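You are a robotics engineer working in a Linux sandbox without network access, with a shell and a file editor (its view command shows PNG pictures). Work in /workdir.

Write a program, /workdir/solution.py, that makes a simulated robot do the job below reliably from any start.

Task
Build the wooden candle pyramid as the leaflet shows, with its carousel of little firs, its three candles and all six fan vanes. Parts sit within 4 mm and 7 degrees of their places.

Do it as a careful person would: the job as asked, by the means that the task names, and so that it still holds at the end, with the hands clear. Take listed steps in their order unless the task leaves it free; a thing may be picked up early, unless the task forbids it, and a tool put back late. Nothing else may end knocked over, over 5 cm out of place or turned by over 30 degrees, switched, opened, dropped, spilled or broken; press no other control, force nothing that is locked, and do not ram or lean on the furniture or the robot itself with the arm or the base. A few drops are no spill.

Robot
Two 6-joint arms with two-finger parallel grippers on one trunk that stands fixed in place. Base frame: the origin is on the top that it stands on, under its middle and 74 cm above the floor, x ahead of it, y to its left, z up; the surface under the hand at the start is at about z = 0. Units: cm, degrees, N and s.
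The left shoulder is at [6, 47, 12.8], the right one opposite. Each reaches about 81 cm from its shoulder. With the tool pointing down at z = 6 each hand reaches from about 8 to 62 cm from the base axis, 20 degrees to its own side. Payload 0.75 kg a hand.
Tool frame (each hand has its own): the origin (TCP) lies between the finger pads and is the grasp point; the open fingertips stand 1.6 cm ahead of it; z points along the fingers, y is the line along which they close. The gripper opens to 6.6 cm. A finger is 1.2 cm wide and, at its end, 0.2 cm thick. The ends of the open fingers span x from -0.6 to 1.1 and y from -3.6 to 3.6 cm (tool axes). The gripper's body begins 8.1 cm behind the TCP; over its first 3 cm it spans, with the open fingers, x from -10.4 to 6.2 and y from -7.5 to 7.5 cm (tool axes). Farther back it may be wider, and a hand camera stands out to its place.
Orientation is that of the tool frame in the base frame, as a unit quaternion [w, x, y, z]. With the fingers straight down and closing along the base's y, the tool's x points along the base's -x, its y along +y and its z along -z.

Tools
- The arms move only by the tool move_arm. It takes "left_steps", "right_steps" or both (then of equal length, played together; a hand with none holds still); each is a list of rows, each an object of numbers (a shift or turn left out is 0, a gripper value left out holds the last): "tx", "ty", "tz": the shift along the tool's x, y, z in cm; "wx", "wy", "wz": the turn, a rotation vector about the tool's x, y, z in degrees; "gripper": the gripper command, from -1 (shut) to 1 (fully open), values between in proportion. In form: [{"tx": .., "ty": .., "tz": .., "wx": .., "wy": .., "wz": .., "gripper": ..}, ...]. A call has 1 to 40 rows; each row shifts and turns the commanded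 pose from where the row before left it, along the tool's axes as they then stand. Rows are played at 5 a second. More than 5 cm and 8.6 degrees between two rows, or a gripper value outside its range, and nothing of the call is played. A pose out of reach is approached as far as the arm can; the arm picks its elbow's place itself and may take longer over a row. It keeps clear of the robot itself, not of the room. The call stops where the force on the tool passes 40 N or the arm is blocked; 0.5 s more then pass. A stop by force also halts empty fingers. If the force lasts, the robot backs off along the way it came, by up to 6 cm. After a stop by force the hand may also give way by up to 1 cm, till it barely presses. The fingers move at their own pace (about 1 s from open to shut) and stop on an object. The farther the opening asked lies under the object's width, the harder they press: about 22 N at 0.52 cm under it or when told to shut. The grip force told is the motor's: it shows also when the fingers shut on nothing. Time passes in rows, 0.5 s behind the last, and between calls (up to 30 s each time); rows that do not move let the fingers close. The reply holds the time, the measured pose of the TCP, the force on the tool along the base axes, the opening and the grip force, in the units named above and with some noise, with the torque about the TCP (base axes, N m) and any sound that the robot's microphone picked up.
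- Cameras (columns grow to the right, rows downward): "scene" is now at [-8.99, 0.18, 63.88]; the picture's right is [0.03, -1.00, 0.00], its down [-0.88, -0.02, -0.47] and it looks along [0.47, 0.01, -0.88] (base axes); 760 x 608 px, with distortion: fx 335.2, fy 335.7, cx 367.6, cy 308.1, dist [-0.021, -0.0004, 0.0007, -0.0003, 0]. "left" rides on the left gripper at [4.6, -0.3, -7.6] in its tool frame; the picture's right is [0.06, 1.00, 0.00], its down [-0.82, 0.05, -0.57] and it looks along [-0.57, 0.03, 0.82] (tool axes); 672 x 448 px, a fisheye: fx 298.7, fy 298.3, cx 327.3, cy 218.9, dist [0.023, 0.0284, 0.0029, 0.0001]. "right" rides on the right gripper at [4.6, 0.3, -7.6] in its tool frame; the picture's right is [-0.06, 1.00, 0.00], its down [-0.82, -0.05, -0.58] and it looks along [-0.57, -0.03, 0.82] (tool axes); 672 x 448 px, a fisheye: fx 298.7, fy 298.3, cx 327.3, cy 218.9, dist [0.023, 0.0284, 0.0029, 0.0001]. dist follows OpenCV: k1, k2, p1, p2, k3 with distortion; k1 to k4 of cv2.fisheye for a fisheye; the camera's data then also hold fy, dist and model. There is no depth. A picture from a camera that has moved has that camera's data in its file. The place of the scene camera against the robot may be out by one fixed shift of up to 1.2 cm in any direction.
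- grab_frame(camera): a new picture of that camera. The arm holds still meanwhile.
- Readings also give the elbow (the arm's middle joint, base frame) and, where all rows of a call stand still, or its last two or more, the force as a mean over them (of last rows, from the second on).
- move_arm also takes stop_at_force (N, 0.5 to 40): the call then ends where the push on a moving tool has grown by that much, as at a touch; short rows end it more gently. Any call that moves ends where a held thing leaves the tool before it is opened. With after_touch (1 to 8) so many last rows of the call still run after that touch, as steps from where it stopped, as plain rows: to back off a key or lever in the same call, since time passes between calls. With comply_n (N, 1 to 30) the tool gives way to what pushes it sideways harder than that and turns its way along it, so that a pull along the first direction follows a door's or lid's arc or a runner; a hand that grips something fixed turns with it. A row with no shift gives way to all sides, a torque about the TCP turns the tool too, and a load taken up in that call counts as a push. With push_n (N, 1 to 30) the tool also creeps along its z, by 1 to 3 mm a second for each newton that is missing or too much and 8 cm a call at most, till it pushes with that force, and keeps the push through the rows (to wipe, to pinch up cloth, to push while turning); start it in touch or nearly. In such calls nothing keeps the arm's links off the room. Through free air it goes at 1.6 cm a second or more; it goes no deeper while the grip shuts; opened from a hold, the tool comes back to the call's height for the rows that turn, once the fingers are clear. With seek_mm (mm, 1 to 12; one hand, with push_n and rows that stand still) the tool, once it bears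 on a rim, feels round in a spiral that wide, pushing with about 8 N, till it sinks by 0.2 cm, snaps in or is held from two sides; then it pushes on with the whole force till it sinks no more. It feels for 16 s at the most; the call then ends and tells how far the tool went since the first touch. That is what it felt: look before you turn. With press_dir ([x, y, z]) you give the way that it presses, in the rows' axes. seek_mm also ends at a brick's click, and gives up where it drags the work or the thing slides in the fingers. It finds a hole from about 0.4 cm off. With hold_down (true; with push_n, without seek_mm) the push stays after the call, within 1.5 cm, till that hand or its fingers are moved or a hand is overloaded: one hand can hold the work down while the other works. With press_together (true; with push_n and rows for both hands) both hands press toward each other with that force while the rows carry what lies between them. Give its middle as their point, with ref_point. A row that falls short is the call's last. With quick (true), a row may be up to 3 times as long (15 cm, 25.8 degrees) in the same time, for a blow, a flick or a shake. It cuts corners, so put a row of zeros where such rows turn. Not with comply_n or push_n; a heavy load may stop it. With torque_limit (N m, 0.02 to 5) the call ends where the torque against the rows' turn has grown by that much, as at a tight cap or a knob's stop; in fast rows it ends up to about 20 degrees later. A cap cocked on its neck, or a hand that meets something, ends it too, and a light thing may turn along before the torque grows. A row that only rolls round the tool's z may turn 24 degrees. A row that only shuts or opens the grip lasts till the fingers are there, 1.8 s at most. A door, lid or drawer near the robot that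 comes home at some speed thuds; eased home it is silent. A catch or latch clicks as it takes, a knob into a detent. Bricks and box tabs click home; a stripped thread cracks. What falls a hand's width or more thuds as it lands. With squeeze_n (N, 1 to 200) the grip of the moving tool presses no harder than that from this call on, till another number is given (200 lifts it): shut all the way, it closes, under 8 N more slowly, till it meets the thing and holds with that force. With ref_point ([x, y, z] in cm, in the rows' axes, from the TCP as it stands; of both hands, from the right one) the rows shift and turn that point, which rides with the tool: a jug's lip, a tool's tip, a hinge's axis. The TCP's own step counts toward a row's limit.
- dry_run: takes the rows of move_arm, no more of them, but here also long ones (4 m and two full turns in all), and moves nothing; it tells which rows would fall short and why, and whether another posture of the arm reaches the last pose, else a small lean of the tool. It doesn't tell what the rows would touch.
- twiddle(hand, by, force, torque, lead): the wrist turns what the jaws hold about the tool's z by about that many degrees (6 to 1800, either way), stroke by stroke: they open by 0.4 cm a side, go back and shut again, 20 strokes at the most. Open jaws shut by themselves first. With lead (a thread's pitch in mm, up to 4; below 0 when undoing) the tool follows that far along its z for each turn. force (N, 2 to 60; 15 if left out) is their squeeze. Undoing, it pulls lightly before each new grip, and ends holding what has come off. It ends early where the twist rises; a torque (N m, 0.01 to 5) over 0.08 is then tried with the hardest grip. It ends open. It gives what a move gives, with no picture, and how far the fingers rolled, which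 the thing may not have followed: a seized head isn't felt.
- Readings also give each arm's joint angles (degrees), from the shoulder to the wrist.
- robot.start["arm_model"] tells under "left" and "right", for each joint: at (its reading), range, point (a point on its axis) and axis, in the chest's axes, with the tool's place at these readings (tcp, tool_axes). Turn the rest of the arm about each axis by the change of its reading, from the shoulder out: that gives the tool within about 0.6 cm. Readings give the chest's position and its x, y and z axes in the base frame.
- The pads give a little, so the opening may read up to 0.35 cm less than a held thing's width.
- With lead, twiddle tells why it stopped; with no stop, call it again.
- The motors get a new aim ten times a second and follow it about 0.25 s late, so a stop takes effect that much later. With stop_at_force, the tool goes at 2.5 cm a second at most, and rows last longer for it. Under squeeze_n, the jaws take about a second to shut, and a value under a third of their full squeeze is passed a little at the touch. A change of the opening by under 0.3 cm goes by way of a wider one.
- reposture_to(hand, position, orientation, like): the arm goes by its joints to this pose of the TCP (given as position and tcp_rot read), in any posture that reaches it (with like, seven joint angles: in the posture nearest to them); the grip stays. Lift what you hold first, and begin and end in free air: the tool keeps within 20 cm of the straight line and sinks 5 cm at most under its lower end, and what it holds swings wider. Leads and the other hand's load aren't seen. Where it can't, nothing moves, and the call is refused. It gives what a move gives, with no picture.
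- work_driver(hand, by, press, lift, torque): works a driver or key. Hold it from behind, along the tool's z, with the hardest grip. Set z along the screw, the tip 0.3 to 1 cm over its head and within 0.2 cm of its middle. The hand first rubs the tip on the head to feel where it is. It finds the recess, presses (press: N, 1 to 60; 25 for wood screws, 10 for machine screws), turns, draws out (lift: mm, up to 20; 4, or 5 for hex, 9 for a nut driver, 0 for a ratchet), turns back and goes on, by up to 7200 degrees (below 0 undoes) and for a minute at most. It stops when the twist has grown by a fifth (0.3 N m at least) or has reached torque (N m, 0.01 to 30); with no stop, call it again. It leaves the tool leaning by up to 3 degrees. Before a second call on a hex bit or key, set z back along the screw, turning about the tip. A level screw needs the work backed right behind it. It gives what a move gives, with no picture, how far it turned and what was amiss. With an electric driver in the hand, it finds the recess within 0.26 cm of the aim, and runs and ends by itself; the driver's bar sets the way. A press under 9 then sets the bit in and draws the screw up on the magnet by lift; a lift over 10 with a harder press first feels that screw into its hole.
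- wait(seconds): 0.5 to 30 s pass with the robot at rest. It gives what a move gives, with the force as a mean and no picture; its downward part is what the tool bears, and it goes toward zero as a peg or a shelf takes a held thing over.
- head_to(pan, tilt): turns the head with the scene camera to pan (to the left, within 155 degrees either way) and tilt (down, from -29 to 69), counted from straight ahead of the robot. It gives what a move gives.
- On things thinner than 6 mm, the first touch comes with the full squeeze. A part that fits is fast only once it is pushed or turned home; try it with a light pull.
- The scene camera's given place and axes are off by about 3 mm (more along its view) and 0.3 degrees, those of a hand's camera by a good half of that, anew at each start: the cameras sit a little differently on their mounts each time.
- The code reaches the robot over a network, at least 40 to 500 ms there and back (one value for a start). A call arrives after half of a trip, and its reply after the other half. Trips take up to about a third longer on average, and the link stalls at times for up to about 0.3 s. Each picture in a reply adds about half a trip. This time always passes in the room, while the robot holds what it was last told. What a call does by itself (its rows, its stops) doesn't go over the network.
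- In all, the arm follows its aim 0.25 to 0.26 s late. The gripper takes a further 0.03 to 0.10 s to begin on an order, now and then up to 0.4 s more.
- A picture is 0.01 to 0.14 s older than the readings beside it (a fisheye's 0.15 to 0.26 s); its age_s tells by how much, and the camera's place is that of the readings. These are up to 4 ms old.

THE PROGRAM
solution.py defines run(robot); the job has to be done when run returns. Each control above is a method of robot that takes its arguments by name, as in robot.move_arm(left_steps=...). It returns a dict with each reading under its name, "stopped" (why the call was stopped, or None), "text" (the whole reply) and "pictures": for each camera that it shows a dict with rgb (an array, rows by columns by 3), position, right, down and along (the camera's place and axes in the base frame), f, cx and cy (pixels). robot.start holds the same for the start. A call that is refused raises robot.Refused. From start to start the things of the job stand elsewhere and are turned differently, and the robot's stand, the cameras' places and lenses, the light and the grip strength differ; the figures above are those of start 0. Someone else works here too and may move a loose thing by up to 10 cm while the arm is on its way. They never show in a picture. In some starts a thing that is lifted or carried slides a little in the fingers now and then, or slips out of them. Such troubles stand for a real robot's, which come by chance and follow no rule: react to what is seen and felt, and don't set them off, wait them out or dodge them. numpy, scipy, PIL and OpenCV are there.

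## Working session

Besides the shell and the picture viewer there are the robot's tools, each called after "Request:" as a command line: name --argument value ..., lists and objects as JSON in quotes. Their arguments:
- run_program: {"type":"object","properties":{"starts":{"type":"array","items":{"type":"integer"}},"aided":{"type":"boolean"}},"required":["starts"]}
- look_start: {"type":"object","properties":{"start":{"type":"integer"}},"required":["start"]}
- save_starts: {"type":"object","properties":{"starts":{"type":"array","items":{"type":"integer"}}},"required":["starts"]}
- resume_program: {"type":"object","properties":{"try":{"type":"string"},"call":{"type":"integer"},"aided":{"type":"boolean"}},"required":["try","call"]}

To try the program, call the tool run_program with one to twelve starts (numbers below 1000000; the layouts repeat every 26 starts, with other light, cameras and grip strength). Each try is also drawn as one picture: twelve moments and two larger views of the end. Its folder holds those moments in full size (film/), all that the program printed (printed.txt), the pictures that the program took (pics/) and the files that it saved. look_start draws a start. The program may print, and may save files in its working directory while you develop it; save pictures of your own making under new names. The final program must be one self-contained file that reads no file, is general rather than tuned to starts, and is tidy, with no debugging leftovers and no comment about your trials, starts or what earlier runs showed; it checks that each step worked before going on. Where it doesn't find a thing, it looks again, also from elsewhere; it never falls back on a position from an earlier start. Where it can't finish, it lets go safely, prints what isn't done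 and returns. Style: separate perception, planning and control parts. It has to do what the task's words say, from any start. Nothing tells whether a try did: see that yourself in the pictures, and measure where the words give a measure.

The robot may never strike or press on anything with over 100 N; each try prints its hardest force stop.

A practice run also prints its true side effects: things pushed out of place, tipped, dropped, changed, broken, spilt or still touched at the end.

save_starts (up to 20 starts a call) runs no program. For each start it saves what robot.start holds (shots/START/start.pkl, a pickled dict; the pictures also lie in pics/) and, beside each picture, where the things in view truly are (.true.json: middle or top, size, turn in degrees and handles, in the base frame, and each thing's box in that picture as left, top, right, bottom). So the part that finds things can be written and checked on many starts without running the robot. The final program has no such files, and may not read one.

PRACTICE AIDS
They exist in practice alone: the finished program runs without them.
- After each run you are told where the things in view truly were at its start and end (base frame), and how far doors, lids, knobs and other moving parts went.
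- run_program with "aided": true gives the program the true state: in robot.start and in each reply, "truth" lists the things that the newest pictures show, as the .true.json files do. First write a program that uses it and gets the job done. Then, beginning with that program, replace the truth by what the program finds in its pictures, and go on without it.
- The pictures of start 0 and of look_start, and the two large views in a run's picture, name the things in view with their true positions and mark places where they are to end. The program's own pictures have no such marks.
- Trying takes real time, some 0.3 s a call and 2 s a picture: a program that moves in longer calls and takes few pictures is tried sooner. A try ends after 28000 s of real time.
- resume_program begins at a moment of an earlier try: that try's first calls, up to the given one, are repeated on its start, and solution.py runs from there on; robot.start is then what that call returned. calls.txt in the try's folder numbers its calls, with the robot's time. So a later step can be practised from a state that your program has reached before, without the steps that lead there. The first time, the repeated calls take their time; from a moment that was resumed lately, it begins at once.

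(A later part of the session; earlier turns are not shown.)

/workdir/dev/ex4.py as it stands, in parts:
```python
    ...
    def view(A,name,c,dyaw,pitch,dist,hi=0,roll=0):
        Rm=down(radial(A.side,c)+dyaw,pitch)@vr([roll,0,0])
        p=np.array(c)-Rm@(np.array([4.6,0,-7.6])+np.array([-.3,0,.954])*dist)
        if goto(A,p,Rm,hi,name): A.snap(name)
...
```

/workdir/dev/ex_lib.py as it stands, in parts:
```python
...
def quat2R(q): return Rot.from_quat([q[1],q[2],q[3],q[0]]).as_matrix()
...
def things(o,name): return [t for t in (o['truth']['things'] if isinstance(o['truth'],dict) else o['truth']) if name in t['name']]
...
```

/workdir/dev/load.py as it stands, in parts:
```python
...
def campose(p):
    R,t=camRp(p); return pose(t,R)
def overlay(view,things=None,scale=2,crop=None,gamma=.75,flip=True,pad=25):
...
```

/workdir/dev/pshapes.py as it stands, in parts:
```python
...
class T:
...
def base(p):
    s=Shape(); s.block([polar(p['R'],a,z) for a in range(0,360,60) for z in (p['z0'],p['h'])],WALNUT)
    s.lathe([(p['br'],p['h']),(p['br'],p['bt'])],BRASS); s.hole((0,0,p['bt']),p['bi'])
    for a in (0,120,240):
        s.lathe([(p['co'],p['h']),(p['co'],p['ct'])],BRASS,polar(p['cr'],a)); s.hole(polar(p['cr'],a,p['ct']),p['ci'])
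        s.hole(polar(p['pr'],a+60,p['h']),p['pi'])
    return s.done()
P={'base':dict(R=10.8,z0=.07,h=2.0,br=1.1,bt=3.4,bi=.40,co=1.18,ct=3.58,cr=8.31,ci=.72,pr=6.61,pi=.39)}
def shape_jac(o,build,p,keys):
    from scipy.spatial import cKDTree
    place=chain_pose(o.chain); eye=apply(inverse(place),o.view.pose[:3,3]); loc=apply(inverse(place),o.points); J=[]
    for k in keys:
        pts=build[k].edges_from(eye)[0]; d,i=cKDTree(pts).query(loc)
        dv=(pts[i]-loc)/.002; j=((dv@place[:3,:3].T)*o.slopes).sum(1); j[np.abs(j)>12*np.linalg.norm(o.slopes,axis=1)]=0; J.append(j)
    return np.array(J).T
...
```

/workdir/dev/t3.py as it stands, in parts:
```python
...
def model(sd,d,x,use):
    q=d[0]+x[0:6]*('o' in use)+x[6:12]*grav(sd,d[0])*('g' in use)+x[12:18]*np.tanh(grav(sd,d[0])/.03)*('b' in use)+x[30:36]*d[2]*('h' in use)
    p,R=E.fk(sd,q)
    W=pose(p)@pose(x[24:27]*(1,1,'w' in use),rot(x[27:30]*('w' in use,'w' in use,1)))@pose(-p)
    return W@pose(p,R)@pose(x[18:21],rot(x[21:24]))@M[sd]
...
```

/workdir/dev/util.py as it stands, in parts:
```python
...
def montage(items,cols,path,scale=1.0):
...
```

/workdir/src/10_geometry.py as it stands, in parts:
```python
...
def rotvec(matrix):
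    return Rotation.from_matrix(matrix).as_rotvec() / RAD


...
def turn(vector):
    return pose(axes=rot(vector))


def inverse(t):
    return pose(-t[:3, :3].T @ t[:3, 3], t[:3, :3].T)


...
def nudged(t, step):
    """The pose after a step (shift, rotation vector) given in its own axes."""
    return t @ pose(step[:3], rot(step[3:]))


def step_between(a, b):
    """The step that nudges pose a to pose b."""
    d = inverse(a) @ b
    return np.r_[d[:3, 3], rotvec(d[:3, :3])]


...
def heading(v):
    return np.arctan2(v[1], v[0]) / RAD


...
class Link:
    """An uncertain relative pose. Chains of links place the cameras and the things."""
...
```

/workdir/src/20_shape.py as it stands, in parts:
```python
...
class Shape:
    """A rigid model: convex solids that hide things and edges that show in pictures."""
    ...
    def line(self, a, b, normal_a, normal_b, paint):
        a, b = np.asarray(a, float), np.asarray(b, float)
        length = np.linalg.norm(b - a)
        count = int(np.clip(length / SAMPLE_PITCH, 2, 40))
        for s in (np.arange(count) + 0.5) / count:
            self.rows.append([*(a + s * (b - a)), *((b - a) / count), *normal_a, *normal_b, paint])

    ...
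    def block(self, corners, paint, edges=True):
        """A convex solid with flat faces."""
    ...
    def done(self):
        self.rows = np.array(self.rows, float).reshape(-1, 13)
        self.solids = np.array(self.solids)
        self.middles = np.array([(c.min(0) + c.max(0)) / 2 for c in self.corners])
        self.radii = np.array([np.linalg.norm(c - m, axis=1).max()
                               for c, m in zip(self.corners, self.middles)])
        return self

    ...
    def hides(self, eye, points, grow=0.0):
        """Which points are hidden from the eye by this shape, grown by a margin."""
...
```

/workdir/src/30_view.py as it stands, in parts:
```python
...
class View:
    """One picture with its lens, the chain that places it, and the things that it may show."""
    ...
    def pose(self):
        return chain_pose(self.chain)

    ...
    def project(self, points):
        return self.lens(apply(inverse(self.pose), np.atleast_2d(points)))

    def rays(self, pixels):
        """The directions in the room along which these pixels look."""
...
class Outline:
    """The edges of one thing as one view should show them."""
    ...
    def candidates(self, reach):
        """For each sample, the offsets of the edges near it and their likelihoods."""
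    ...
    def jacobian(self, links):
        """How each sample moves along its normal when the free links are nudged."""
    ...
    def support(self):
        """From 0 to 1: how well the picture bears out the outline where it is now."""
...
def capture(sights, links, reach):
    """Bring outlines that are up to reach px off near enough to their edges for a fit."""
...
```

View /tmp/a.png

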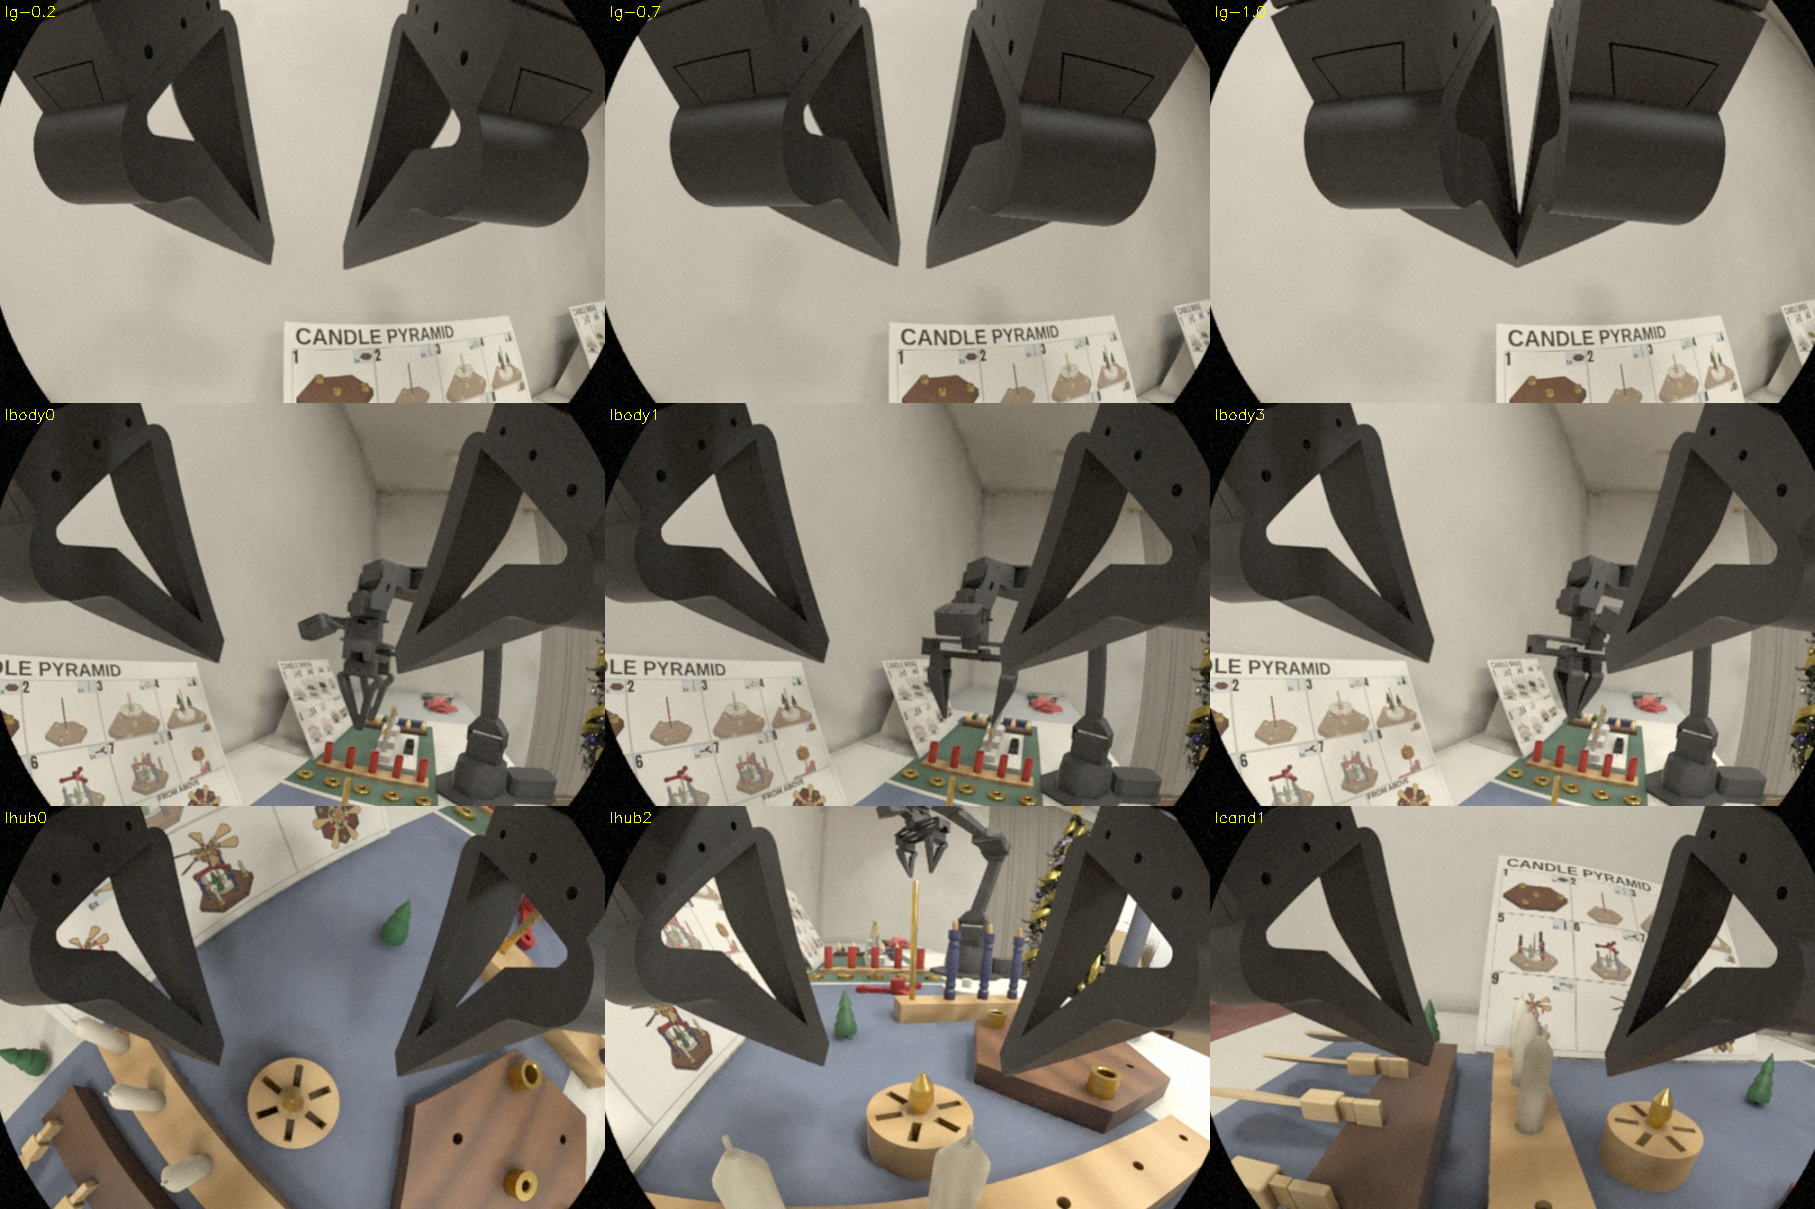

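```bash
cd /workdir/dev && cat > t4.py <<'EOF'
from pshapes import *
M={'left':pose([4.66,-.29,-7.62],rot([-28.05,-26.5,83.7])),'right':pose([4.66,.29,-7.62],rot([-26.83,-28.47,90.25]))}
log=pickle.load(open('/workdir/runs/007_start23/log.pkl','rb'))
# visual hull of one finger from all openings, both fingers mirrored
xs=np.arange(-4,4,.04); ys=np.arange(-.3,3.5,.04); zs=np.arange(-8,2.2,.04)
ims=[]
for e in log:
    if e['kind']=='pic' and e['tag'][0]=='g' and e['side']=='left':
        v=View(e['pic'],[Link(M['left'])]); w=e['o']['left_gripper_width']
        m=(v.smooth.max(2)<105).astype(np.uint8); m[:140]=0
        cs=sorted(cv2.findContours(m,cv2.RETR_CCOMP,cv2.CHAIN_APPROX_NONE)[0],key=len)[::-1]
        print(e['tag'],w)
        if w>1:
          for c in cs[:4]:
            if len(c)>60: print('   ',[tuple(map(int,p)) for p in cv2.approxPolyDP(c,2.0,True)[:,0] if 30<p[0]<630 and p[1]<440])
EOF
python3 t4.py
```

```text
g1.0 6.59
    [(229, 147), (136, 172), (57, 200), (132, 415), (144, 415), (152, 409), (161, 389), (198, 262), (232, 175)]
    [(429, 159), (423, 186), (450, 269), (482, 406), (487, 416), (495, 423), (509, 425), (596, 228), (511, 189)]
    [(484, 234), (542, 286), (597, 289), (603, 291), (609, 299), (609, 309), (551, 369), (533, 316), (484, 238)]
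    [(161, 227), (110, 300), (89, 349), (43, 292), (43, 275), (51, 268), (111, 268)]
g0.4 4.59
    [(258, 148), (172, 172), (93, 201), (173, 425), (184, 423), (195, 407), (222, 296), (260, 176)]
    [(400, 157), (396, 184), (426, 300), (447, 412), (458, 429), (470, 431), (623, 224), (565, 226), (482, 187), (406, 157)]
    [(465, 251), (500, 288), (555, 293), (564, 301), (566, 310), (562, 320), (519, 366), (504, 320)]
    [(167, 264), (168, 267), (143, 303), (127, 343), (124, 344), (94, 302), (93, 289), (96, 282), (104, 276), (157, 274)]
g-0.2 2.59
    [(371, 154), (367, 182), (394, 318), (408, 415), (415, 432), (427, 437), (624, 324), (623, 246), (610, 231), (587, 221), (525, 222), (441, 181)]
    [(289, 149), (200, 176), (134, 202), (66, 196), (41, 209), (219, 433), (229, 428), (236, 412), (262, 284), (289, 179)]
    [(457, 291), (496, 296), (507, 306), (508, 321), (483, 354), (470, 319), (456, 294)]
    [(192, 283), (168, 326), (160, 312), (160, 299), (164, 290), (173, 284)]
g-0.7 1.0
g-1.0 0.0
```

```bash
cd /workdir/dev && cat >> pshapes.py <<'EOF'
M={'left':pose([4.66,-.29,-7.62],rot([-28.05,-26.5,83.7])),'right':pose([4.66,.29,-7.62],rot([-26.83,-28.47,90.25]))}
def fingers(p,w):
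    s=Shape()
    for sg in (-1,1):
        f=lambda pts:[(x,sg*(w/2+y),z) for x,y,z in pts]
        s.block(f([(x,y,p['zt']) for x in (p['xb'],p['xa']) for y in (p['y0'],p['y0']+p['t'])]+[(x,y,-2.4) for x in (p['xb2'],p['xa2']) for y in (p['toe'],p['yo'])]),BLACK)
        if p.get('rest',1):
            s.block(f([(x,y,z) for y in (p['toe'],2.2) for x,z in [(p['xb2'],-2.4),(p['xa2']+.1,-2.1),(2.5,-2.7),(2.75,-3.4),(2.5,-4.3),(1.6,-4.9),(-1.9,-4.5),(-1.9,-3.4)]]),BLACK,edges=False)
            s.block(f([(x,y,z) for y in (.3,2.6) for x in (-1.9,1.8) for z in (-4.5,-7.8)]),BLACK,edges=False)
    return s.done()
P['fing']=dict(zt=1.6,xa=.9,xb=-.3,y0=0,t=.15,xb2=-1.3,xa2=1.9,toe=.14,yo=1.8)
EOF
cat > t4.py <<'EOF'
from pshapes import *
from scipy.optimize import least_squares
log=pickle.load(open('/workdir/runs/007_start23/log.pkl','rb'))
e=[e for e in log if e['kind']=='pic' and e['side']=='left'][0]; v=View(e['pic'],[Link(M['left'])])
W=[-6.59,-4.59,-2.59,6.59,4.59,2.59]
pts={'A':[(229,147),(258,148),(289,149),(429,159),(400,157),(371,154)],'B':[(232,175),(260,176),(289,179),(423,186),(396,184),(367,182)],'C':[(152,409),(190,417),(229,428),(487,416),(452,422),(415,432)]}
def res(x):
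    v.chain[0].pose=nudged(M['left'],np.r_[x[-1],0,0,0,0,0]); r=[]
    for i,k in enumerate(pts):
        X=[(x[3*i],np.sign(w)*(abs(w)/2+x[3*i+1]),x[3*i+2]) for w in W]; r+=list((v.project(X)-pts[k]).ravel())
    return r
r=least_squares(res,np.r_[1,0,1.6,0,0,1.6,0,0,-6,0]); print(r.x,np.std(r.fun))
ims=[]; F=T('f')
for e in log:
    if e['kind']=='pic' and e['tag'] in('g1.0','g-0.7','g-0.2') and e['side']=='left':
        v=View(e['pic'],[Link(nudged(M['left'],np.r_[r.x[-1],0,0,0,0,0]))]); sh=fingers(P['fing'],e['o']['left_gripper_width']); v.things[F]=(sh,[])
        im=overlay(v,scale=1,flip=False).copy()
        g=np.stack(np.meshgrid(np.arange(0,672,2),np.arange(0,448,2)),-1).reshape(-1,2)
        hid=sh.hides(v.pose[:3,3],v.pose[:3,3]+30*v.rays(g),0).reshape(224,336).astype(np.uint8)
        cv2.drawContours(im,[c*2 for c in cv2.findContours(hid,cv2.RETR_LIST,cv2.CHAIN_APPROX_NONE)[0]],-1,(0,255,0),1)
        ims.append((e['tag'],im[120:]))
montage(ims,2,'/tmp/a.png',1.2)
EOF
python3 t4.py
```

```text
[ 1.01  0.04  1.4  -0.    0.03  1.33 -2.59  0.85 -5.71 -0.02] 1.1665248624148303
```

View /tmp/a.png

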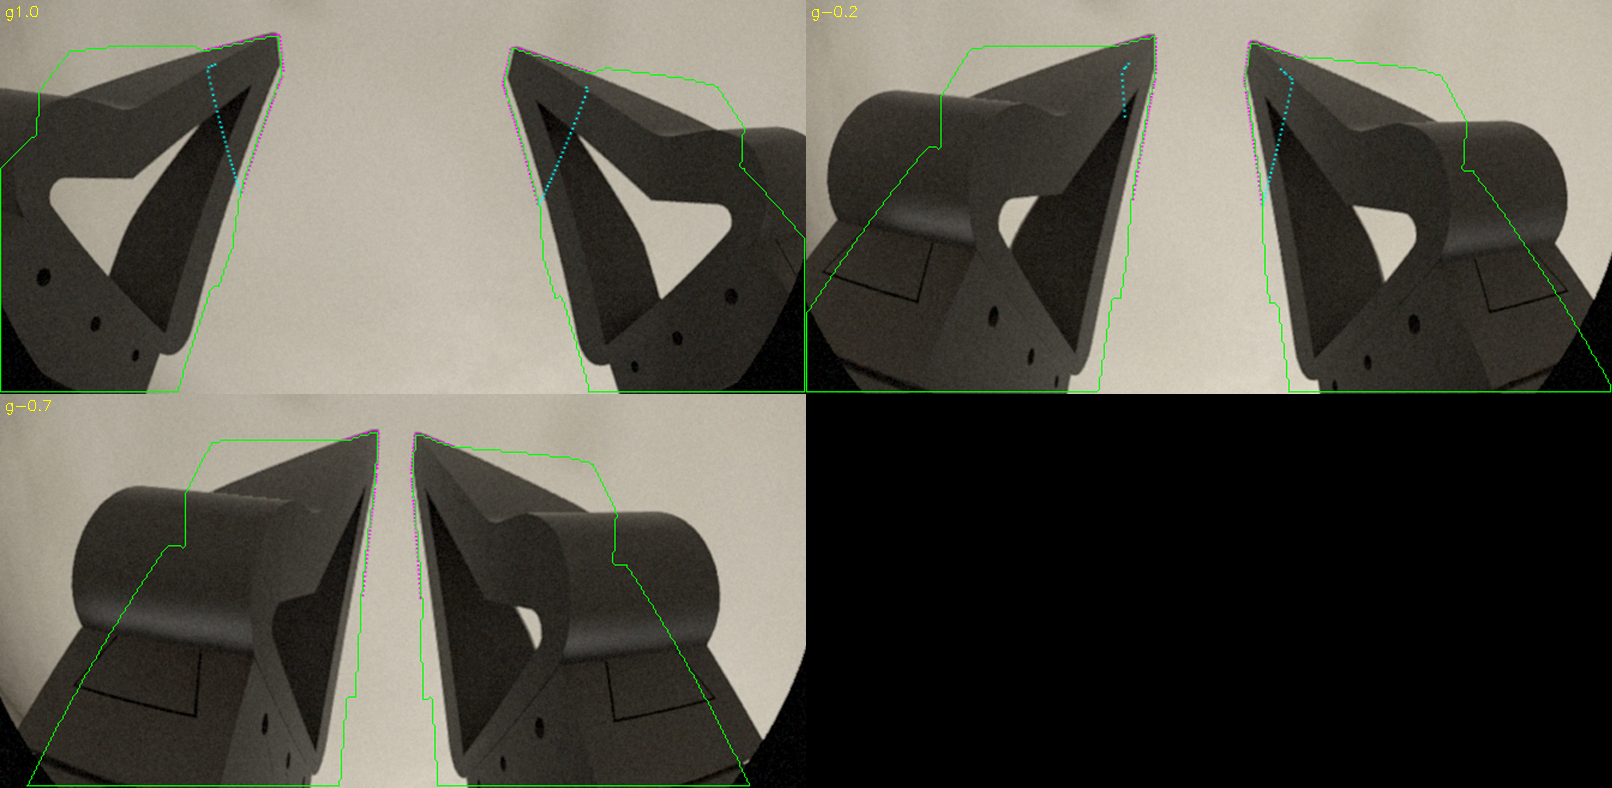

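```bash
cd /workdir/dev && cat > t4b.py <<'EOF'
from pshapes import *
log=pickle.load(open('/workdir/runs/007_start23/log.pkl','rb'))
e=[e for e in log if e['kind']=='pic' and e['side']=='left' and e['tag']=='g1.0'][0]; v=View(e['pic'],[Link(M['left'])])
def rect(v,o,a,b,ra,rb,res=60,gamma=.6):
    A,B=np.meshgrid(np.arange(*ra,1/res),np.arange(*rb,1/res)[::-1])
    px=v.project(o+A.reshape(-1,1)*a+B.reshape(-1,1)*b).reshape(*A.shape,2)
    im=(255*(cv2.remap(v.rgb,px.astype(np.float32),None,cv2.INTER_CUBIC)/255)**gamma).astype(np.uint8)
    g=im.copy()
    for k in range(int(np.ceil(ra[0])),int(ra[1])+1):
        x=int((k-ra[0])*res); cv2.line(g,(x,0),(x,9999),(0,255,255),1); cv2.putText(im,str(k),(x+2,30),0,.45,(255,0,0),1)
    for k in range(int(np.ceil(rb[0])),int(rb[1])+1):
        y=im.shape[0]-1-int((k-rb[0])*res); cv2.line(g,(0,y),(9999,y),(0,255,255),1); cv2.putText(im,str(k),(2,y-2),0,.45,(255,0,0),1)
    return cv2.addWeighted(im,.7,g,.3,0)
if __name__=='__main__':
  ims=[('inner',rect(v,np.array([0,3.3+.115*1.55,0]),X,np.array([0,-.115,1]),(-4,4),(-9,2.5),gamma=.45))]
  for e in log:
    if e['kind']=='pic' and e['tag'] in('body0','body1'):
        o=e['o']; H=pose(o['right_position'],quat2R(o['right_tcp_rot'])); v=View(e['pic'],[Link(inverse(H)@campose(e['pic']))])
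        ims.append((e['tag'],rect(v,np.zeros(3),X if e['tag']=='body0' else Y,Z,(-13,10),(-25,4),24)))
  montage(ims,3,'/tmp/a.png')
EOF
python3 t4b.py
```

```text
(no output)
```

View /tmp/a.png

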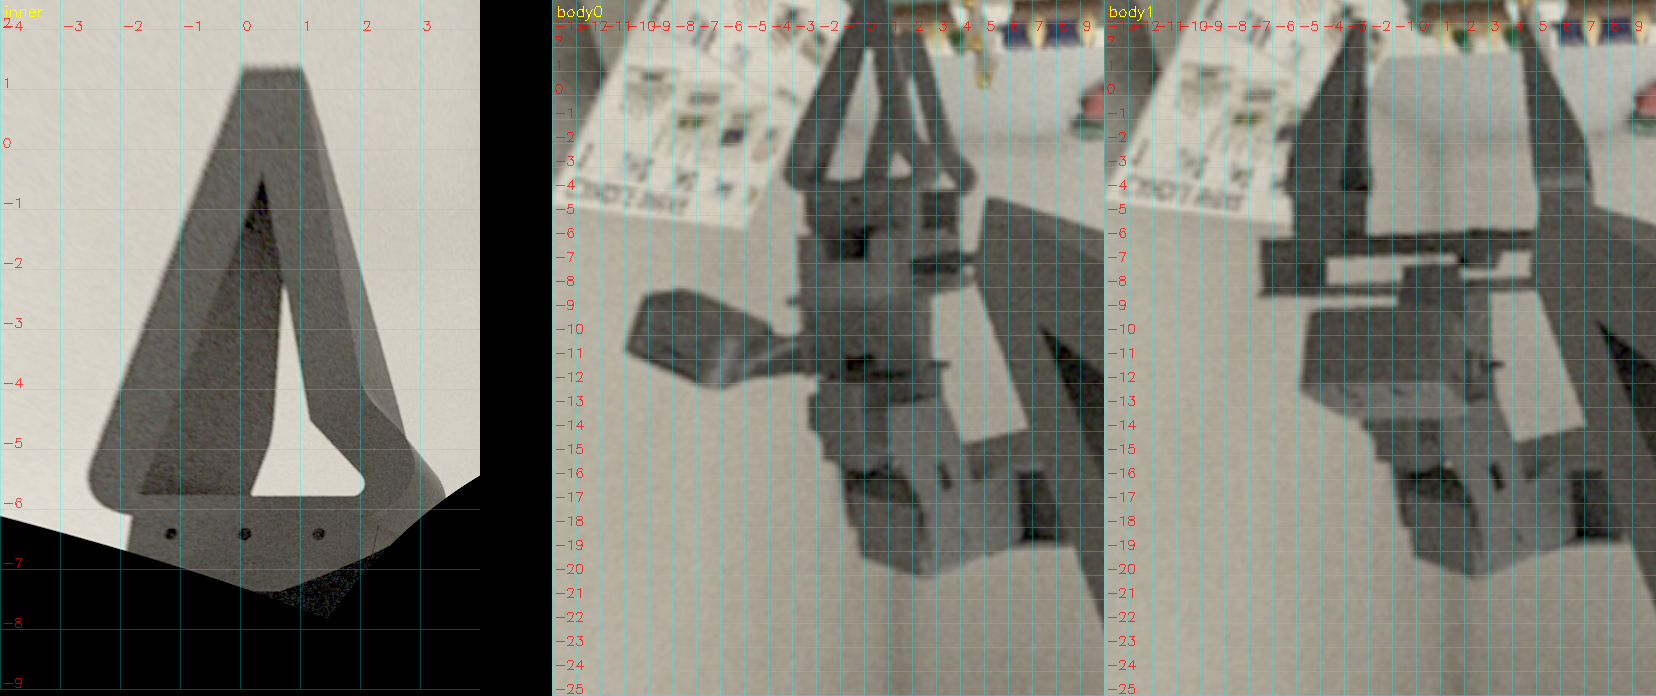

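```bash
cd /workdir && cat > src/12_kinematics.py <<'EOF'
class Kinematics:
    """The joints of one arm, with the offsets by which their readings are out.

    Joint angles here are: azimuth, upper arm from upright, elbow bend, forearm roll,
    wrist bend, hand roll. "Read" poses are what the motors tell; "true" poses are
    where the hand really is.
    """

    AXES = (Z, Y, Y, Z, Y, Z)
    OFFSET_SPREAD = (1.0, 1.0, 1.5, 3.0, 3.0, 3.0)
    LOWEST = np.array([-170, -60, 12, -110, 14, -168])
    HIGHEST = np.array([170, 76, 152, 110, 121, 168])

    def __init__(self, model, chest):
        points = np.array(model['point'], float)
        self.shoulder = np.asarray(chest, float) + points[1]
        self.upper = np.linalg.norm(points[3] - points[1])
        self.fore = np.linalg.norm(points[5] - points[3])
        self.hand = np.linalg.norm(model['tcp'] - points[5])
        self.offsets = [Link(np.eye(4), np.r_[[0.005] * 3, 0.01 + spread * axis])
                        for axis, spread in zip(self.AXES, self.OFFSET_SPREAD)]
        self.bias = np.zeros(6)

    def adopt_offsets(self):
        """Take over the fitted offsets for the conversions between read and true."""
        self.bias = np.array([rotvec(link.pose[:3, :3]) @ axis
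                              for link, axis in zip(self.offsets, self.AXES)])
        for link, axis, angle in zip(self.offsets, self.AXES, self.bias):
            link.pose = turn(axis * angle)

    def stages(self, joints):
        places = (self.shoulder, 0 * Z, self.upper * Z, self.fore * Z, 0 * Z, self.hand * Z)
        return [pose(place, rot(axis * angle))
                for place, axis, angle in zip(places, self.AXES, joints)]

    def forward(self, joints):
        return np.linalg.multi_dot(self.stages(joints))

    def chain(self, joints):
        """Links from the room to the true hand at these joint readings."""
        return [link for stage, offset in zip(self.stages(joints), self.offsets)
                for link in (Link(stage), offset)]

    def solve(self, hand):
        """The joint angles for a hand pose; out of reach, the elbow comes out straight."""
        wrist = hand[:3, 3] - self.hand * hand[:3, 2] - self.shoulder
        span = np.linalg.norm(wrist)
        lean = np.arccos(wrist[2] / span) / RAD
        first, second = (np.arccos(min((a * a + span * span - b * b) / (2 * a * span), 1)) / RAD
                         for a, b in ((self.upper, self.fore), (self.fore, self.upper)))
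        rest = (rot(heading(wrist) * Z) @ rot((lean + second) * Y)).T @ hand[:3, :3]
        return np.array([heading(wrist), lean - first, first + second, heading(rest[:, 2]),
                         np.arccos(min(rest[2, 2], 1)) / RAD, heading((-rest[2, 0], rest[2, 1]))])

    def true_pose(self, read):
        return self.forward(self.solve(read) + self.bias)

    def read_pose(self, true):
        return self.forward(self.solve(true) - self.bias)

    def slack(self, true):
        """By how many degrees the joints stay inside their limits at a true pose."""
        joints = self.solve(true) - self.bias
        return min((joints - self.LOWEST).min(), (self.HIGHEST - joints).min())
EOF
cd dev && python3 - <<'EOF'
s=open('pshapes.py').read()
s=s[:s.index('def fingers')]
s+='''def fingers(p,w):
    s=Shape()
    for sg in (-1,1):
        f=lambda pts:[(x,sg*(w/2+y),z) for x,y,z in pts]
        s.block(f([(x,y,p['zt']) for x in (p['xb'],p['xa']) for y in (p['y0'],p['y0']+p['t'])]+[(x,y,-5.0) for x in (p['xb2'],p['xa2']) for y in (p['toe'],p['yo'])]),BLACK)
        s.block(f([(x,y,z) for y in (p['toe']+.02,2.9) for x,z in [(2.0,-3.8),(2.9,-4.9),(2.9,-5.7),(2.1,-7.9),(-1.9,-7.9),(-2.55,-5.6),(p['xb2']+.05,-4.9)]]),BLACK,edges=False)
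    s.done(); s.rows=s.rows[s.rows[:,2]>-4.8]
    return s
P['fing']=dict(zt=1.5,xa=1.,xb=-.05,y0=0,t=.1,xb2=-2.45,xa2=2.15,toe=.75,yo=2.8)
def readpose(o,sd): return pose(o[sd+'_position'],quat2R(o[sd+'_tcp_rot']))
class Run:
    def __init__(s,path):
        s.log=log=pickle.load(open(f'/workdir/runs/{path}/log.pkl','rb')); st=log[0]['o']
        tr=st['truth']; s.tr=tr['things'] if isinstance(tr,dict) else tr
        s.kin={sd:Kinematics(st['arm_model'][sd],st['chest position']) for sd in M}
        s.mount={sd:Link(M[sd],[.2,.2,.2,.3,.3,.3]) for sd in M}
        b=s.tr[0]; s.B=T('base'); s.bl=Link(pose([*b['centre'][:2],0],rot([0,0,b['yaw']-90])),[.05,.05,.001,.001,.001,.5]); s.F=T('f'); s.V={}
        sh=base(P['base'])
        for e in log:
            if e['kind']=='pic' and e['side']!='scene':
                sd=e['side']; k=s.kin[sd]; sl=Link(np.eye(4),[.04,.04,.04,.1,.1,.1]); q=k.solve(readpose(e['o'],sd))
                v=View(e['pic'],k.chain(q)+[sl,s.mount[sd]]); v.sl=sl; v.sd=sd; v.q=q; v.w=e['o'][sd+'_gripper_width']; v.tag=e['tag']; v.truth=e['truth']
                v.things[s.F]=(fingers(P['fing'],v.w),v.chain[:-1]); v.things[s.B]=(sh,[s.bl]); s.V[sd[0]+e['tag']]=v
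    def calibrate(s,verbose=True):
        for sd in M:
            vs=[v for v in s.V.values() if v.sd==sd]; bs=[v for v in vs if v.tag[0] in 'bh' and v.tag[1].isdigit()]
            fs=[(v,s.F) for v in vs[:8]]
            capture(fs[:1],[s.mount[sd]],14); fit(fs,[s.mount[sd]],(6,4,2))
            off=s.kin[sd].offsets; done=[]
            for v in bs:
                if not done:
                    best=None
                    for rz in (-5,0,5):
                        for l in off: l.pose=l.mean
                        off[5].pose=turn(rz*Z); capture([(v,s.B)],off,50); fit([(v,s.B)],off,(10,6,3,2)); sp=Outline(v,s.B).support()
                        if best is None or sp>best[0]: best=(sp,[l.pose for l in off])
                    for l,p in zip(off,best[1]): l.pose=p
                else:
                    keep=v.sl.info; v.sl.info=np.diag(np.array([.5,.5,.5,1.5,1.5,1.5])**-2.); capture([(v,s.B)],[v.sl],24); fit([(v,s.B)],[v.sl],(8,4,2)); v.sl.info=keep
                done.append(v); fit([(u,s.B) for u in done],off+[u.sl for u in done],(2,))
            fit([(u,s.B) for u in done]+fs,off+[u.sl for u in done]+[s.mount[sd]],(3,2))
            s.kin[sd].adopt_offsets()
            if verbose: print(sd,'bias',s.kin[sd].bias,'mount',step_between(M[sd],s.mount[sd].pose),'slack',np.sqrt(np.mean([step_between(np.eye(4),v.sl.pose)**2 for v in done],0)),'sup',np.array([Outline(v,s.B).support() for v in done]).min().round(2))
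'''
open('pshapes.py','w').write(s)
EOF
cat > t5.py <<'EOF'
from pshapes import *
RR=[Run(p) for p in ['006_start0','006_start2','006_start4','007_start23','007_start24']]
from scipy.spatial import cKDTree
def fingerfit():
    # finger shape against all mounts
    p=P['fing']; keys=list(p); keys.remove('xa2'); sights=[]; links=[]
    for r in RR:
        for sd in M:
            vs=[v for v in r.V.values() if v.sd==sd]; vs=[v for v in vs if v.tag[0]=='g' and v.w>.5] or vs[:3]
            capture([(vs[0],r.F)],[r.mount[sd]],14); sights+=[(v,r.F) for v in vs]; links.append(r.mount[sd])
    for reach in (8,5,3,2,2):
        cache={}
        for v,t in sights:
            if v.w not in cache: cache[v.w]=(fingers(p,v.w),{k:fingers({**p,k:p[k]+.002},v.w) for k in keys})
            v.things[t]=(cache[v.w][0],v.things[t][1])
        O=[Outline(*s) for s in sights]; off,lik=map(np.vstack,zip(*[o.candidates(reach) for o in O]))
        J=np.vstack([np.c_[o.jacobian(links),shape_jac(o,cache[o.view.w][1],p,keys)] for o in O])
        prior=block_diag(*[l.info for l in links],np.eye(len(keys))*4); strain=np.r_[np.concatenate([step_between(l.mean,l.pose) for l in links]),np.zeros(len(keys))]; step=strain*0
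        for w in np.geomspace(.6*reach,max(.2*reach,.6),6):
            votes=lik*np.exp(-.5*((off-(J@step)[:,None])/w)**2); tot=votes.sum(1)+1e-9; W=J.T*(tot/(tot+.15)/2)
            step=np.linalg.solve(prior+W@J,W@((votes*off).sum(1)/tot)-prior@strain)
        for l,own in zip(links,step[:6*len(links)].reshape(-1,6)): l.pose=nudged(l.pose,own)
        for k,d in zip(keys,step[6*len(links):]): p[k]+=d
    print({k:round(float(v),3) for k,v in p.items()}); print(np.array([o.support() for o in O]))
    for l in links: print(step_between(l.mean,l.pose))
    return sights
S=fingerfit()
montage([('',overlay(S[i][0],scale=1.2,flip=False)[140:]) for i in (0,18,20,-1)],2,'/tmp/a.png')
for r in RR:
    for v in r.V.values(): v.things[r.F]=(fingers(P['fing'],v.w),v.things[r.F][1])
    r.calibrate()
EOF
time python3 t5.py
```

```text
{'zt': 1.616, 'xa': 0.874, 'xb': -0.117, 'y0': -0.003, 't': 0.171, 'xb2': -2.523, 'xa2': 2.15, 'toe': 0.665, 'yo': 3.155}
[0.88 0.87 0.86 0.8  0.78 0.76 0.84 0.84 0.82 0.84 0.86 0.84 0.82 0.84 0.89 0.82 0.86 0.9  0.94 0.93 0.9  0.88 0.9  0.89 0.84 0.84 0.93 0.93 0.89 0.88 0.93 0.92 0.91
 0.9 ]
[ 0.1  -0.   -0.14 -0.22  0.34  0.03]
[-0.15  0.04  0.   -0.04 -0.14  0.01]
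[-0.07 -0.1  -0.09  0.09  0.22 -0.16]
[-0.19 -0.08  0.13  0.01 -0.04  0.2 ]
[ 0.08 -0.   -0.31  0.07  0.35 -0.  ]
[ 0.01  0.09  0.02 -0.02  0.06  0.18]
[-0.04 -0.    0.32  0.02  0.12 -0.06]
[-0.   -0.03  0.16  0.1  -0.02  0.01]
[-0.24  0.09  0.11  0.1   0.26 -0.  ]
[-0.04 -0.   -0.19 -0.13 -0.05 -0.03]
left bias [ 0.19 -0.56  0.23 -1.43 -0.73 -2.8 ] mount [ 0.11 -0.   -0.15 -0.25  0.25  0.01] slack [0.07 0.05 0.04 0.09 0.07 0.06] sup 0.62
right bias [-1.07 -1.71  1.57  5.07 -1.53  0.66] mount [-0.14  0.04  0.01 -0.07 -0.15  0.  ] slack [0.05 0.06 0.04 0.14 0.12 0.06] sup 0.64
left bias [-0.42  0.7  -1.24  1.94  1.91 -0.52] mount [-0.09 -0.1  -0.09  0.1   0.33 -0.17] slack [0.09 0.05 0.12 0.1  0.12 0.22] sup 0.56
right bias [-0.91  0.41 -0.79  0.08  2.23 -0.8 ] mount [-0.19 -0.08  0.13 -0.02 -0.04  0.22] slack [0.08 0.12 0.07 0.2  0.12 0.25] sup 0.6
left bias [-2.29 -0.52  0.66  2.64 -2.92 -2.05] mount [ 0.02 -0.   -0.31  0.07  0.68 -0.  ] slack [0.07 0.08 0.09 0.23 0.21 0.06] sup 0.6
right bias [ 0.49 -0.67  0.74  0.71 -1.91  2.47] mount [ 0.01  0.1   0.02 -0.    0.07  0.18] slack [0.04 0.03 0.02 0.04 0.09 0.06] sup 0.66
left bias [ 0.95 -0.76  0.49 -3.08 -0.32 -0.42] mount [-0.06  0.    0.31  0.03  0.2  -0.09] slack [0.07 0.02 0.09 0.07 0.06 0.07] sup 0.67
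right bias [ 0.2  -1.02  0.67  1.75 -1.37  2.98] mount [ 0.01 -0.02  0.14  0.12 -0.08  0.01] slack [0.01 0.01 0.07 0.1  0.04 0.02] sup 0.49
left bias [-0.5   1.28 -1.06  4.1   2.46 -3.33] mount [-0.26  0.09  0.11  0.04  0.33 -0.04] slack [0.18 0.07 0.16 0.15 0.38 0.03] sup 0.62
right bias [ 0.35 -0.57  0.39 -0.31 -0.8   0.95] mount [-0.03  0.01 -0.2  -0.11 -0.1  -0.02] slack [0.01 0.01 0.02 0.03 0.06 0.04] sup 0.52
real	0m22.535s
user	0m34.153s
sys	0m1.189s
```

View /tmp/a.png

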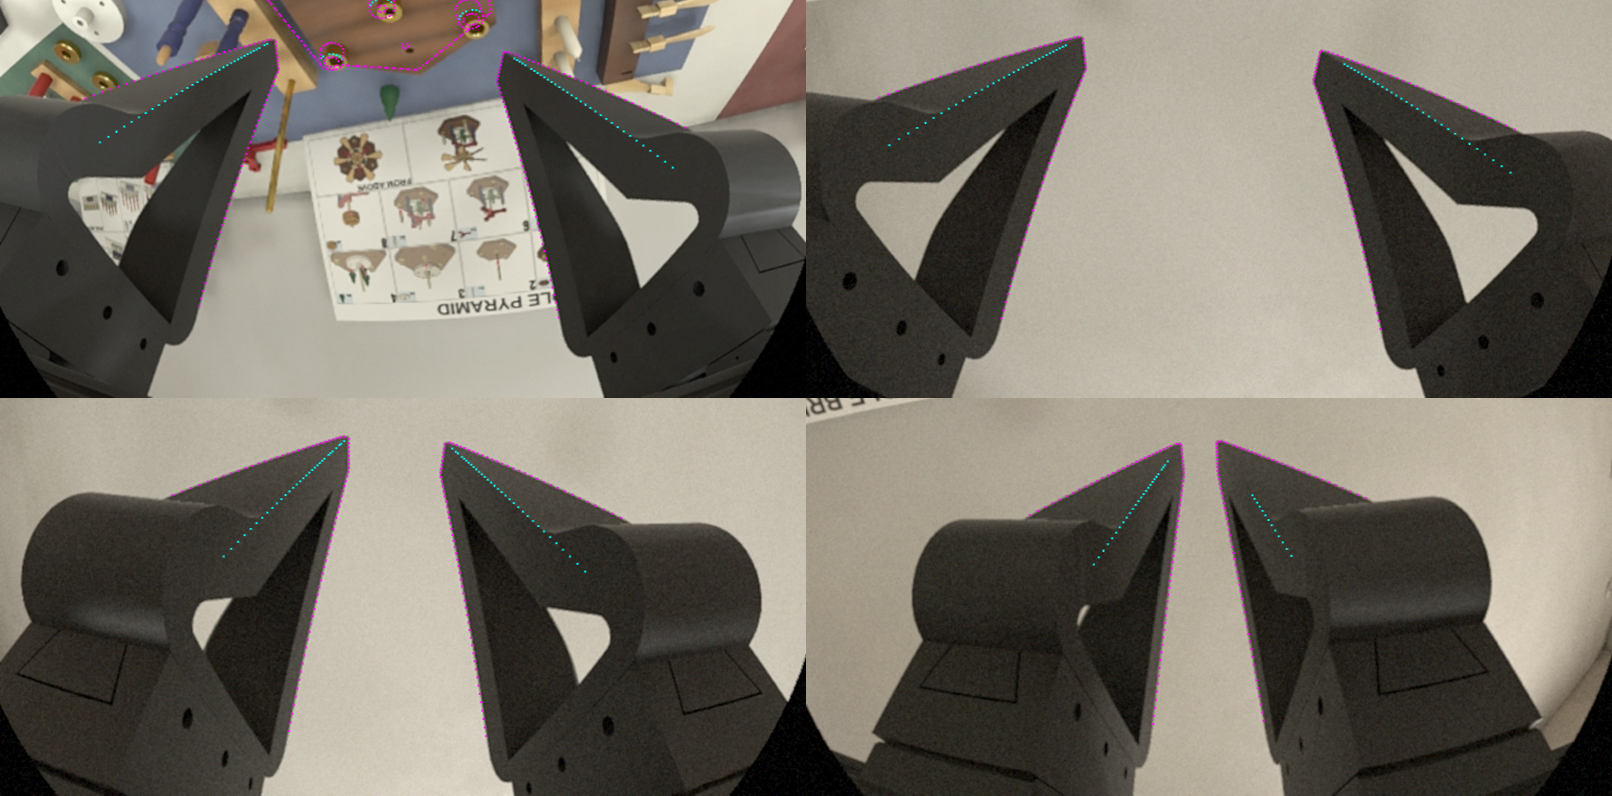

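```bash
cd /workdir/dev && sed -i "s/^P\['fing'\].*/P['fing']=dict(zt=1.616,xa=.874,xb=-.117,y0=0,t=.17,xb2=-2.523,xa2=2.15,toe=.665,yo=3.155)/" pshapes.py && cat >> pshapes.py <<'EOF'
    def joint(s,verbose=True):
        bs=[v for v in s.V.values() if v.tag[0] in 'bh' and v.tag[1].isdigit()]
        fs=[(v,s.F) for sd in M for v in [v for v in bs if v.sd==sd][:2]]
        links=s.kin['left'].offsets+s.kin['right'].offsets+list(s.mount.values())+[s.bl]+[v.sl for v in bs]
        fit([(v,s.B) for v in bs]+fs,links,(3,2,2))
        for sd in M:
            s.kin[sd].adopt_offsets(); done=[v for v in bs if v.sd==sd]
            if verbose: print(sd,'bias',s.kin[sd].bias,'mount',step_between(M[sd],s.mount[sd].pose),'slack',np.sqrt(np.mean([step_between(np.eye(4),v.sl.pose)**2 for v in done],0)))
        if verbose: print('  base',step_between(s.bl.mean,s.bl.pose))
        return bs
EOF
cat > t6.py <<'EOF'
from pshapes import *
RR=[Run(p) for p in ['006_start0','006_start2','006_start4','007_start23','007_start24']]
for r in RR:
    r.calibrate(False); bs=r.joint()
    if r is RR[1]:
        for v in bs[:26:2]: print('   ',v.tag,v.q.round(0),step_between(np.eye(4),v.sl.pose),round(Outline(v,r.B).support(),2))
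EOF
export OMP_NUM_THREADS=1; time python3 t6.py
```

```text
left bias [ 0.36 -0.16 -0.27 -1.43 -0.59 -2.62] mount [ 0.13 -0.01 -0.16 -0.29  0.12 -0.  ] slack [0.03 0.02 0.03 0.06 0.06 0.05]
right bias [-1.33 -1.61  1.42  5.08 -1.45  0.54] mount [-0.15  0.04 -0.   -0.12 -0.09  0.03] slack [0.05 0.05 0.03 0.13 0.12 0.06]
  base [-0.24  0.09  0.   -0.    0.   -0.13]
left bias [-0.54  0.36 -0.8   1.91  1.85 -0.25] mount [-0.08 -0.1  -0.1   0.1   0.28 -0.15] slack [0.07 0.04 0.12 0.09 0.09 0.21]
right bias [-0.47  0.33 -0.67 -0.09  2.21  0.1 ] mount [-0.2  -0.08  0.12 -0.06  0.01  0.2 ] slack [0.07 0.12 0.07 0.2  0.1  0.25]
  base [ 0.27 -0.1  -0.    0.   -0.   -0.43]
    b0 [-27.  10. 100. -39.  56.  68.] [ 0.03 -0.05 -0.1   0.01  0.18 -0.02] 0.6
    b2 [-65.  21.  62.  10.  88. -55.] [-0.04 -0.09  0.03  0.12 -0.28 -0.46] 0.67
    b4 [-45.  32.  45.  -6.  99.  52.] [-0.04  0.03  0.1  -0.08  0.02 -0.24] 0.68
    b6 [-19.  36.  62. -38.  90. 104.] [-0.16  0.04 -0.16  0.08 -0.08 -0.15] 0.58
    b8 [-51.  -4. 103.  -1.  54.   7.] [ 0.05 -0.07 -0.    0.14  0.08  0.03] 0.68
    b10 [-57.  23.  63.   1.  84. -67.] [-0.01 -0.03  0.01  0.1  -0.1   0.54] 0.7
    b12 [-38.   6. 107. -31.  42.  32.] [ 0.   -0.02 -0.13 -0.1   0.04 -0.  ] 0.62
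    b14 [-39.   4. 103. -21.  48.  53.] [-0.02  0.02 -0.1  -0.05  0.03  0.05] 0.64
    h5 [-52.  11.  98.   3.  50.   2.] [ 0.01 -0.05  0.08 -0.05 -0.1   0.07] 0.6
    h15 [-52.  11.  98.   1.  48.   1.] [ 0.1   0.06  0.12 -0.19  0.07  0.21] 0.61
    h21 [-53.  11.  98.   0.  47.  -1.] [ 0.07 -0.02  0.1  -0.06  0.    0.03] 0.62
    b1 [62. 32. 48.  1. 80. 79.] [ 0.    0.02  0.06  0.03 -0.03 -0.31] 0.71
    b3 [56. 36. 41.  9. 87. 60.] [-0.    0.07  0.03 -0.07 -0.02 -0.22] 0.69
left bias [-1.66  0.02  0.05  2.43 -2.87 -0.58] mount [ 0.06 -0.01 -0.32  0.02  0.48 -0.01] slack [0.04 0.03 0.03 0.08 0.09 0.04]
right bias [ 0.11 -0.54  0.58  0.61 -1.89  3.05] mount [0.01 0.1  0.01 0.01 0.07 0.19] slack [0.03 0.03 0.03 0.04 0.12 0.06]
  base [ 0.47 -0.15  0.   -0.    0.   -0.98]
left bias [ 1.03 -0.48  0.29 -3.08 -0.37 -0.61] mount [-0.06  0.    0.29 -0.02  0.21 -0.1 ] slack [0.03 0.02 0.05 0.06 0.04 0.06]
right bias [-0.1  -1.17  0.83  1.96 -1.39  2.36] mount [ 0.02 -0.01  0.13  0.14 -0.14 -0.01] slack [0.01 0.01 0.09 0.03 0.06 0.03]
  base [-0.1   0.14 -0.   -0.   -0.    0.3 ]
left bias [-0.66  0.58 -0.36  4.15  2.57 -4.2 ] mount [-0.27  0.08  0.1  -0.01  0.4  -0.04] slack [0.08 0.03 0.07 0.07 0.19 0.05]
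right bias [ 0.42 -0.17 -0.03  0.25 -0.79 -0.15] mount [-0.02  0.02 -0.22 -0.1  -0.12  0.01] slack [0.01 0.02 0.02 0.06 0.05 0.04]
  base [ 0.3  -0.37 -0.    0.    0.    0.87]
real	0m22.992s
user	0m21.619s
sys	0m1.279s
```

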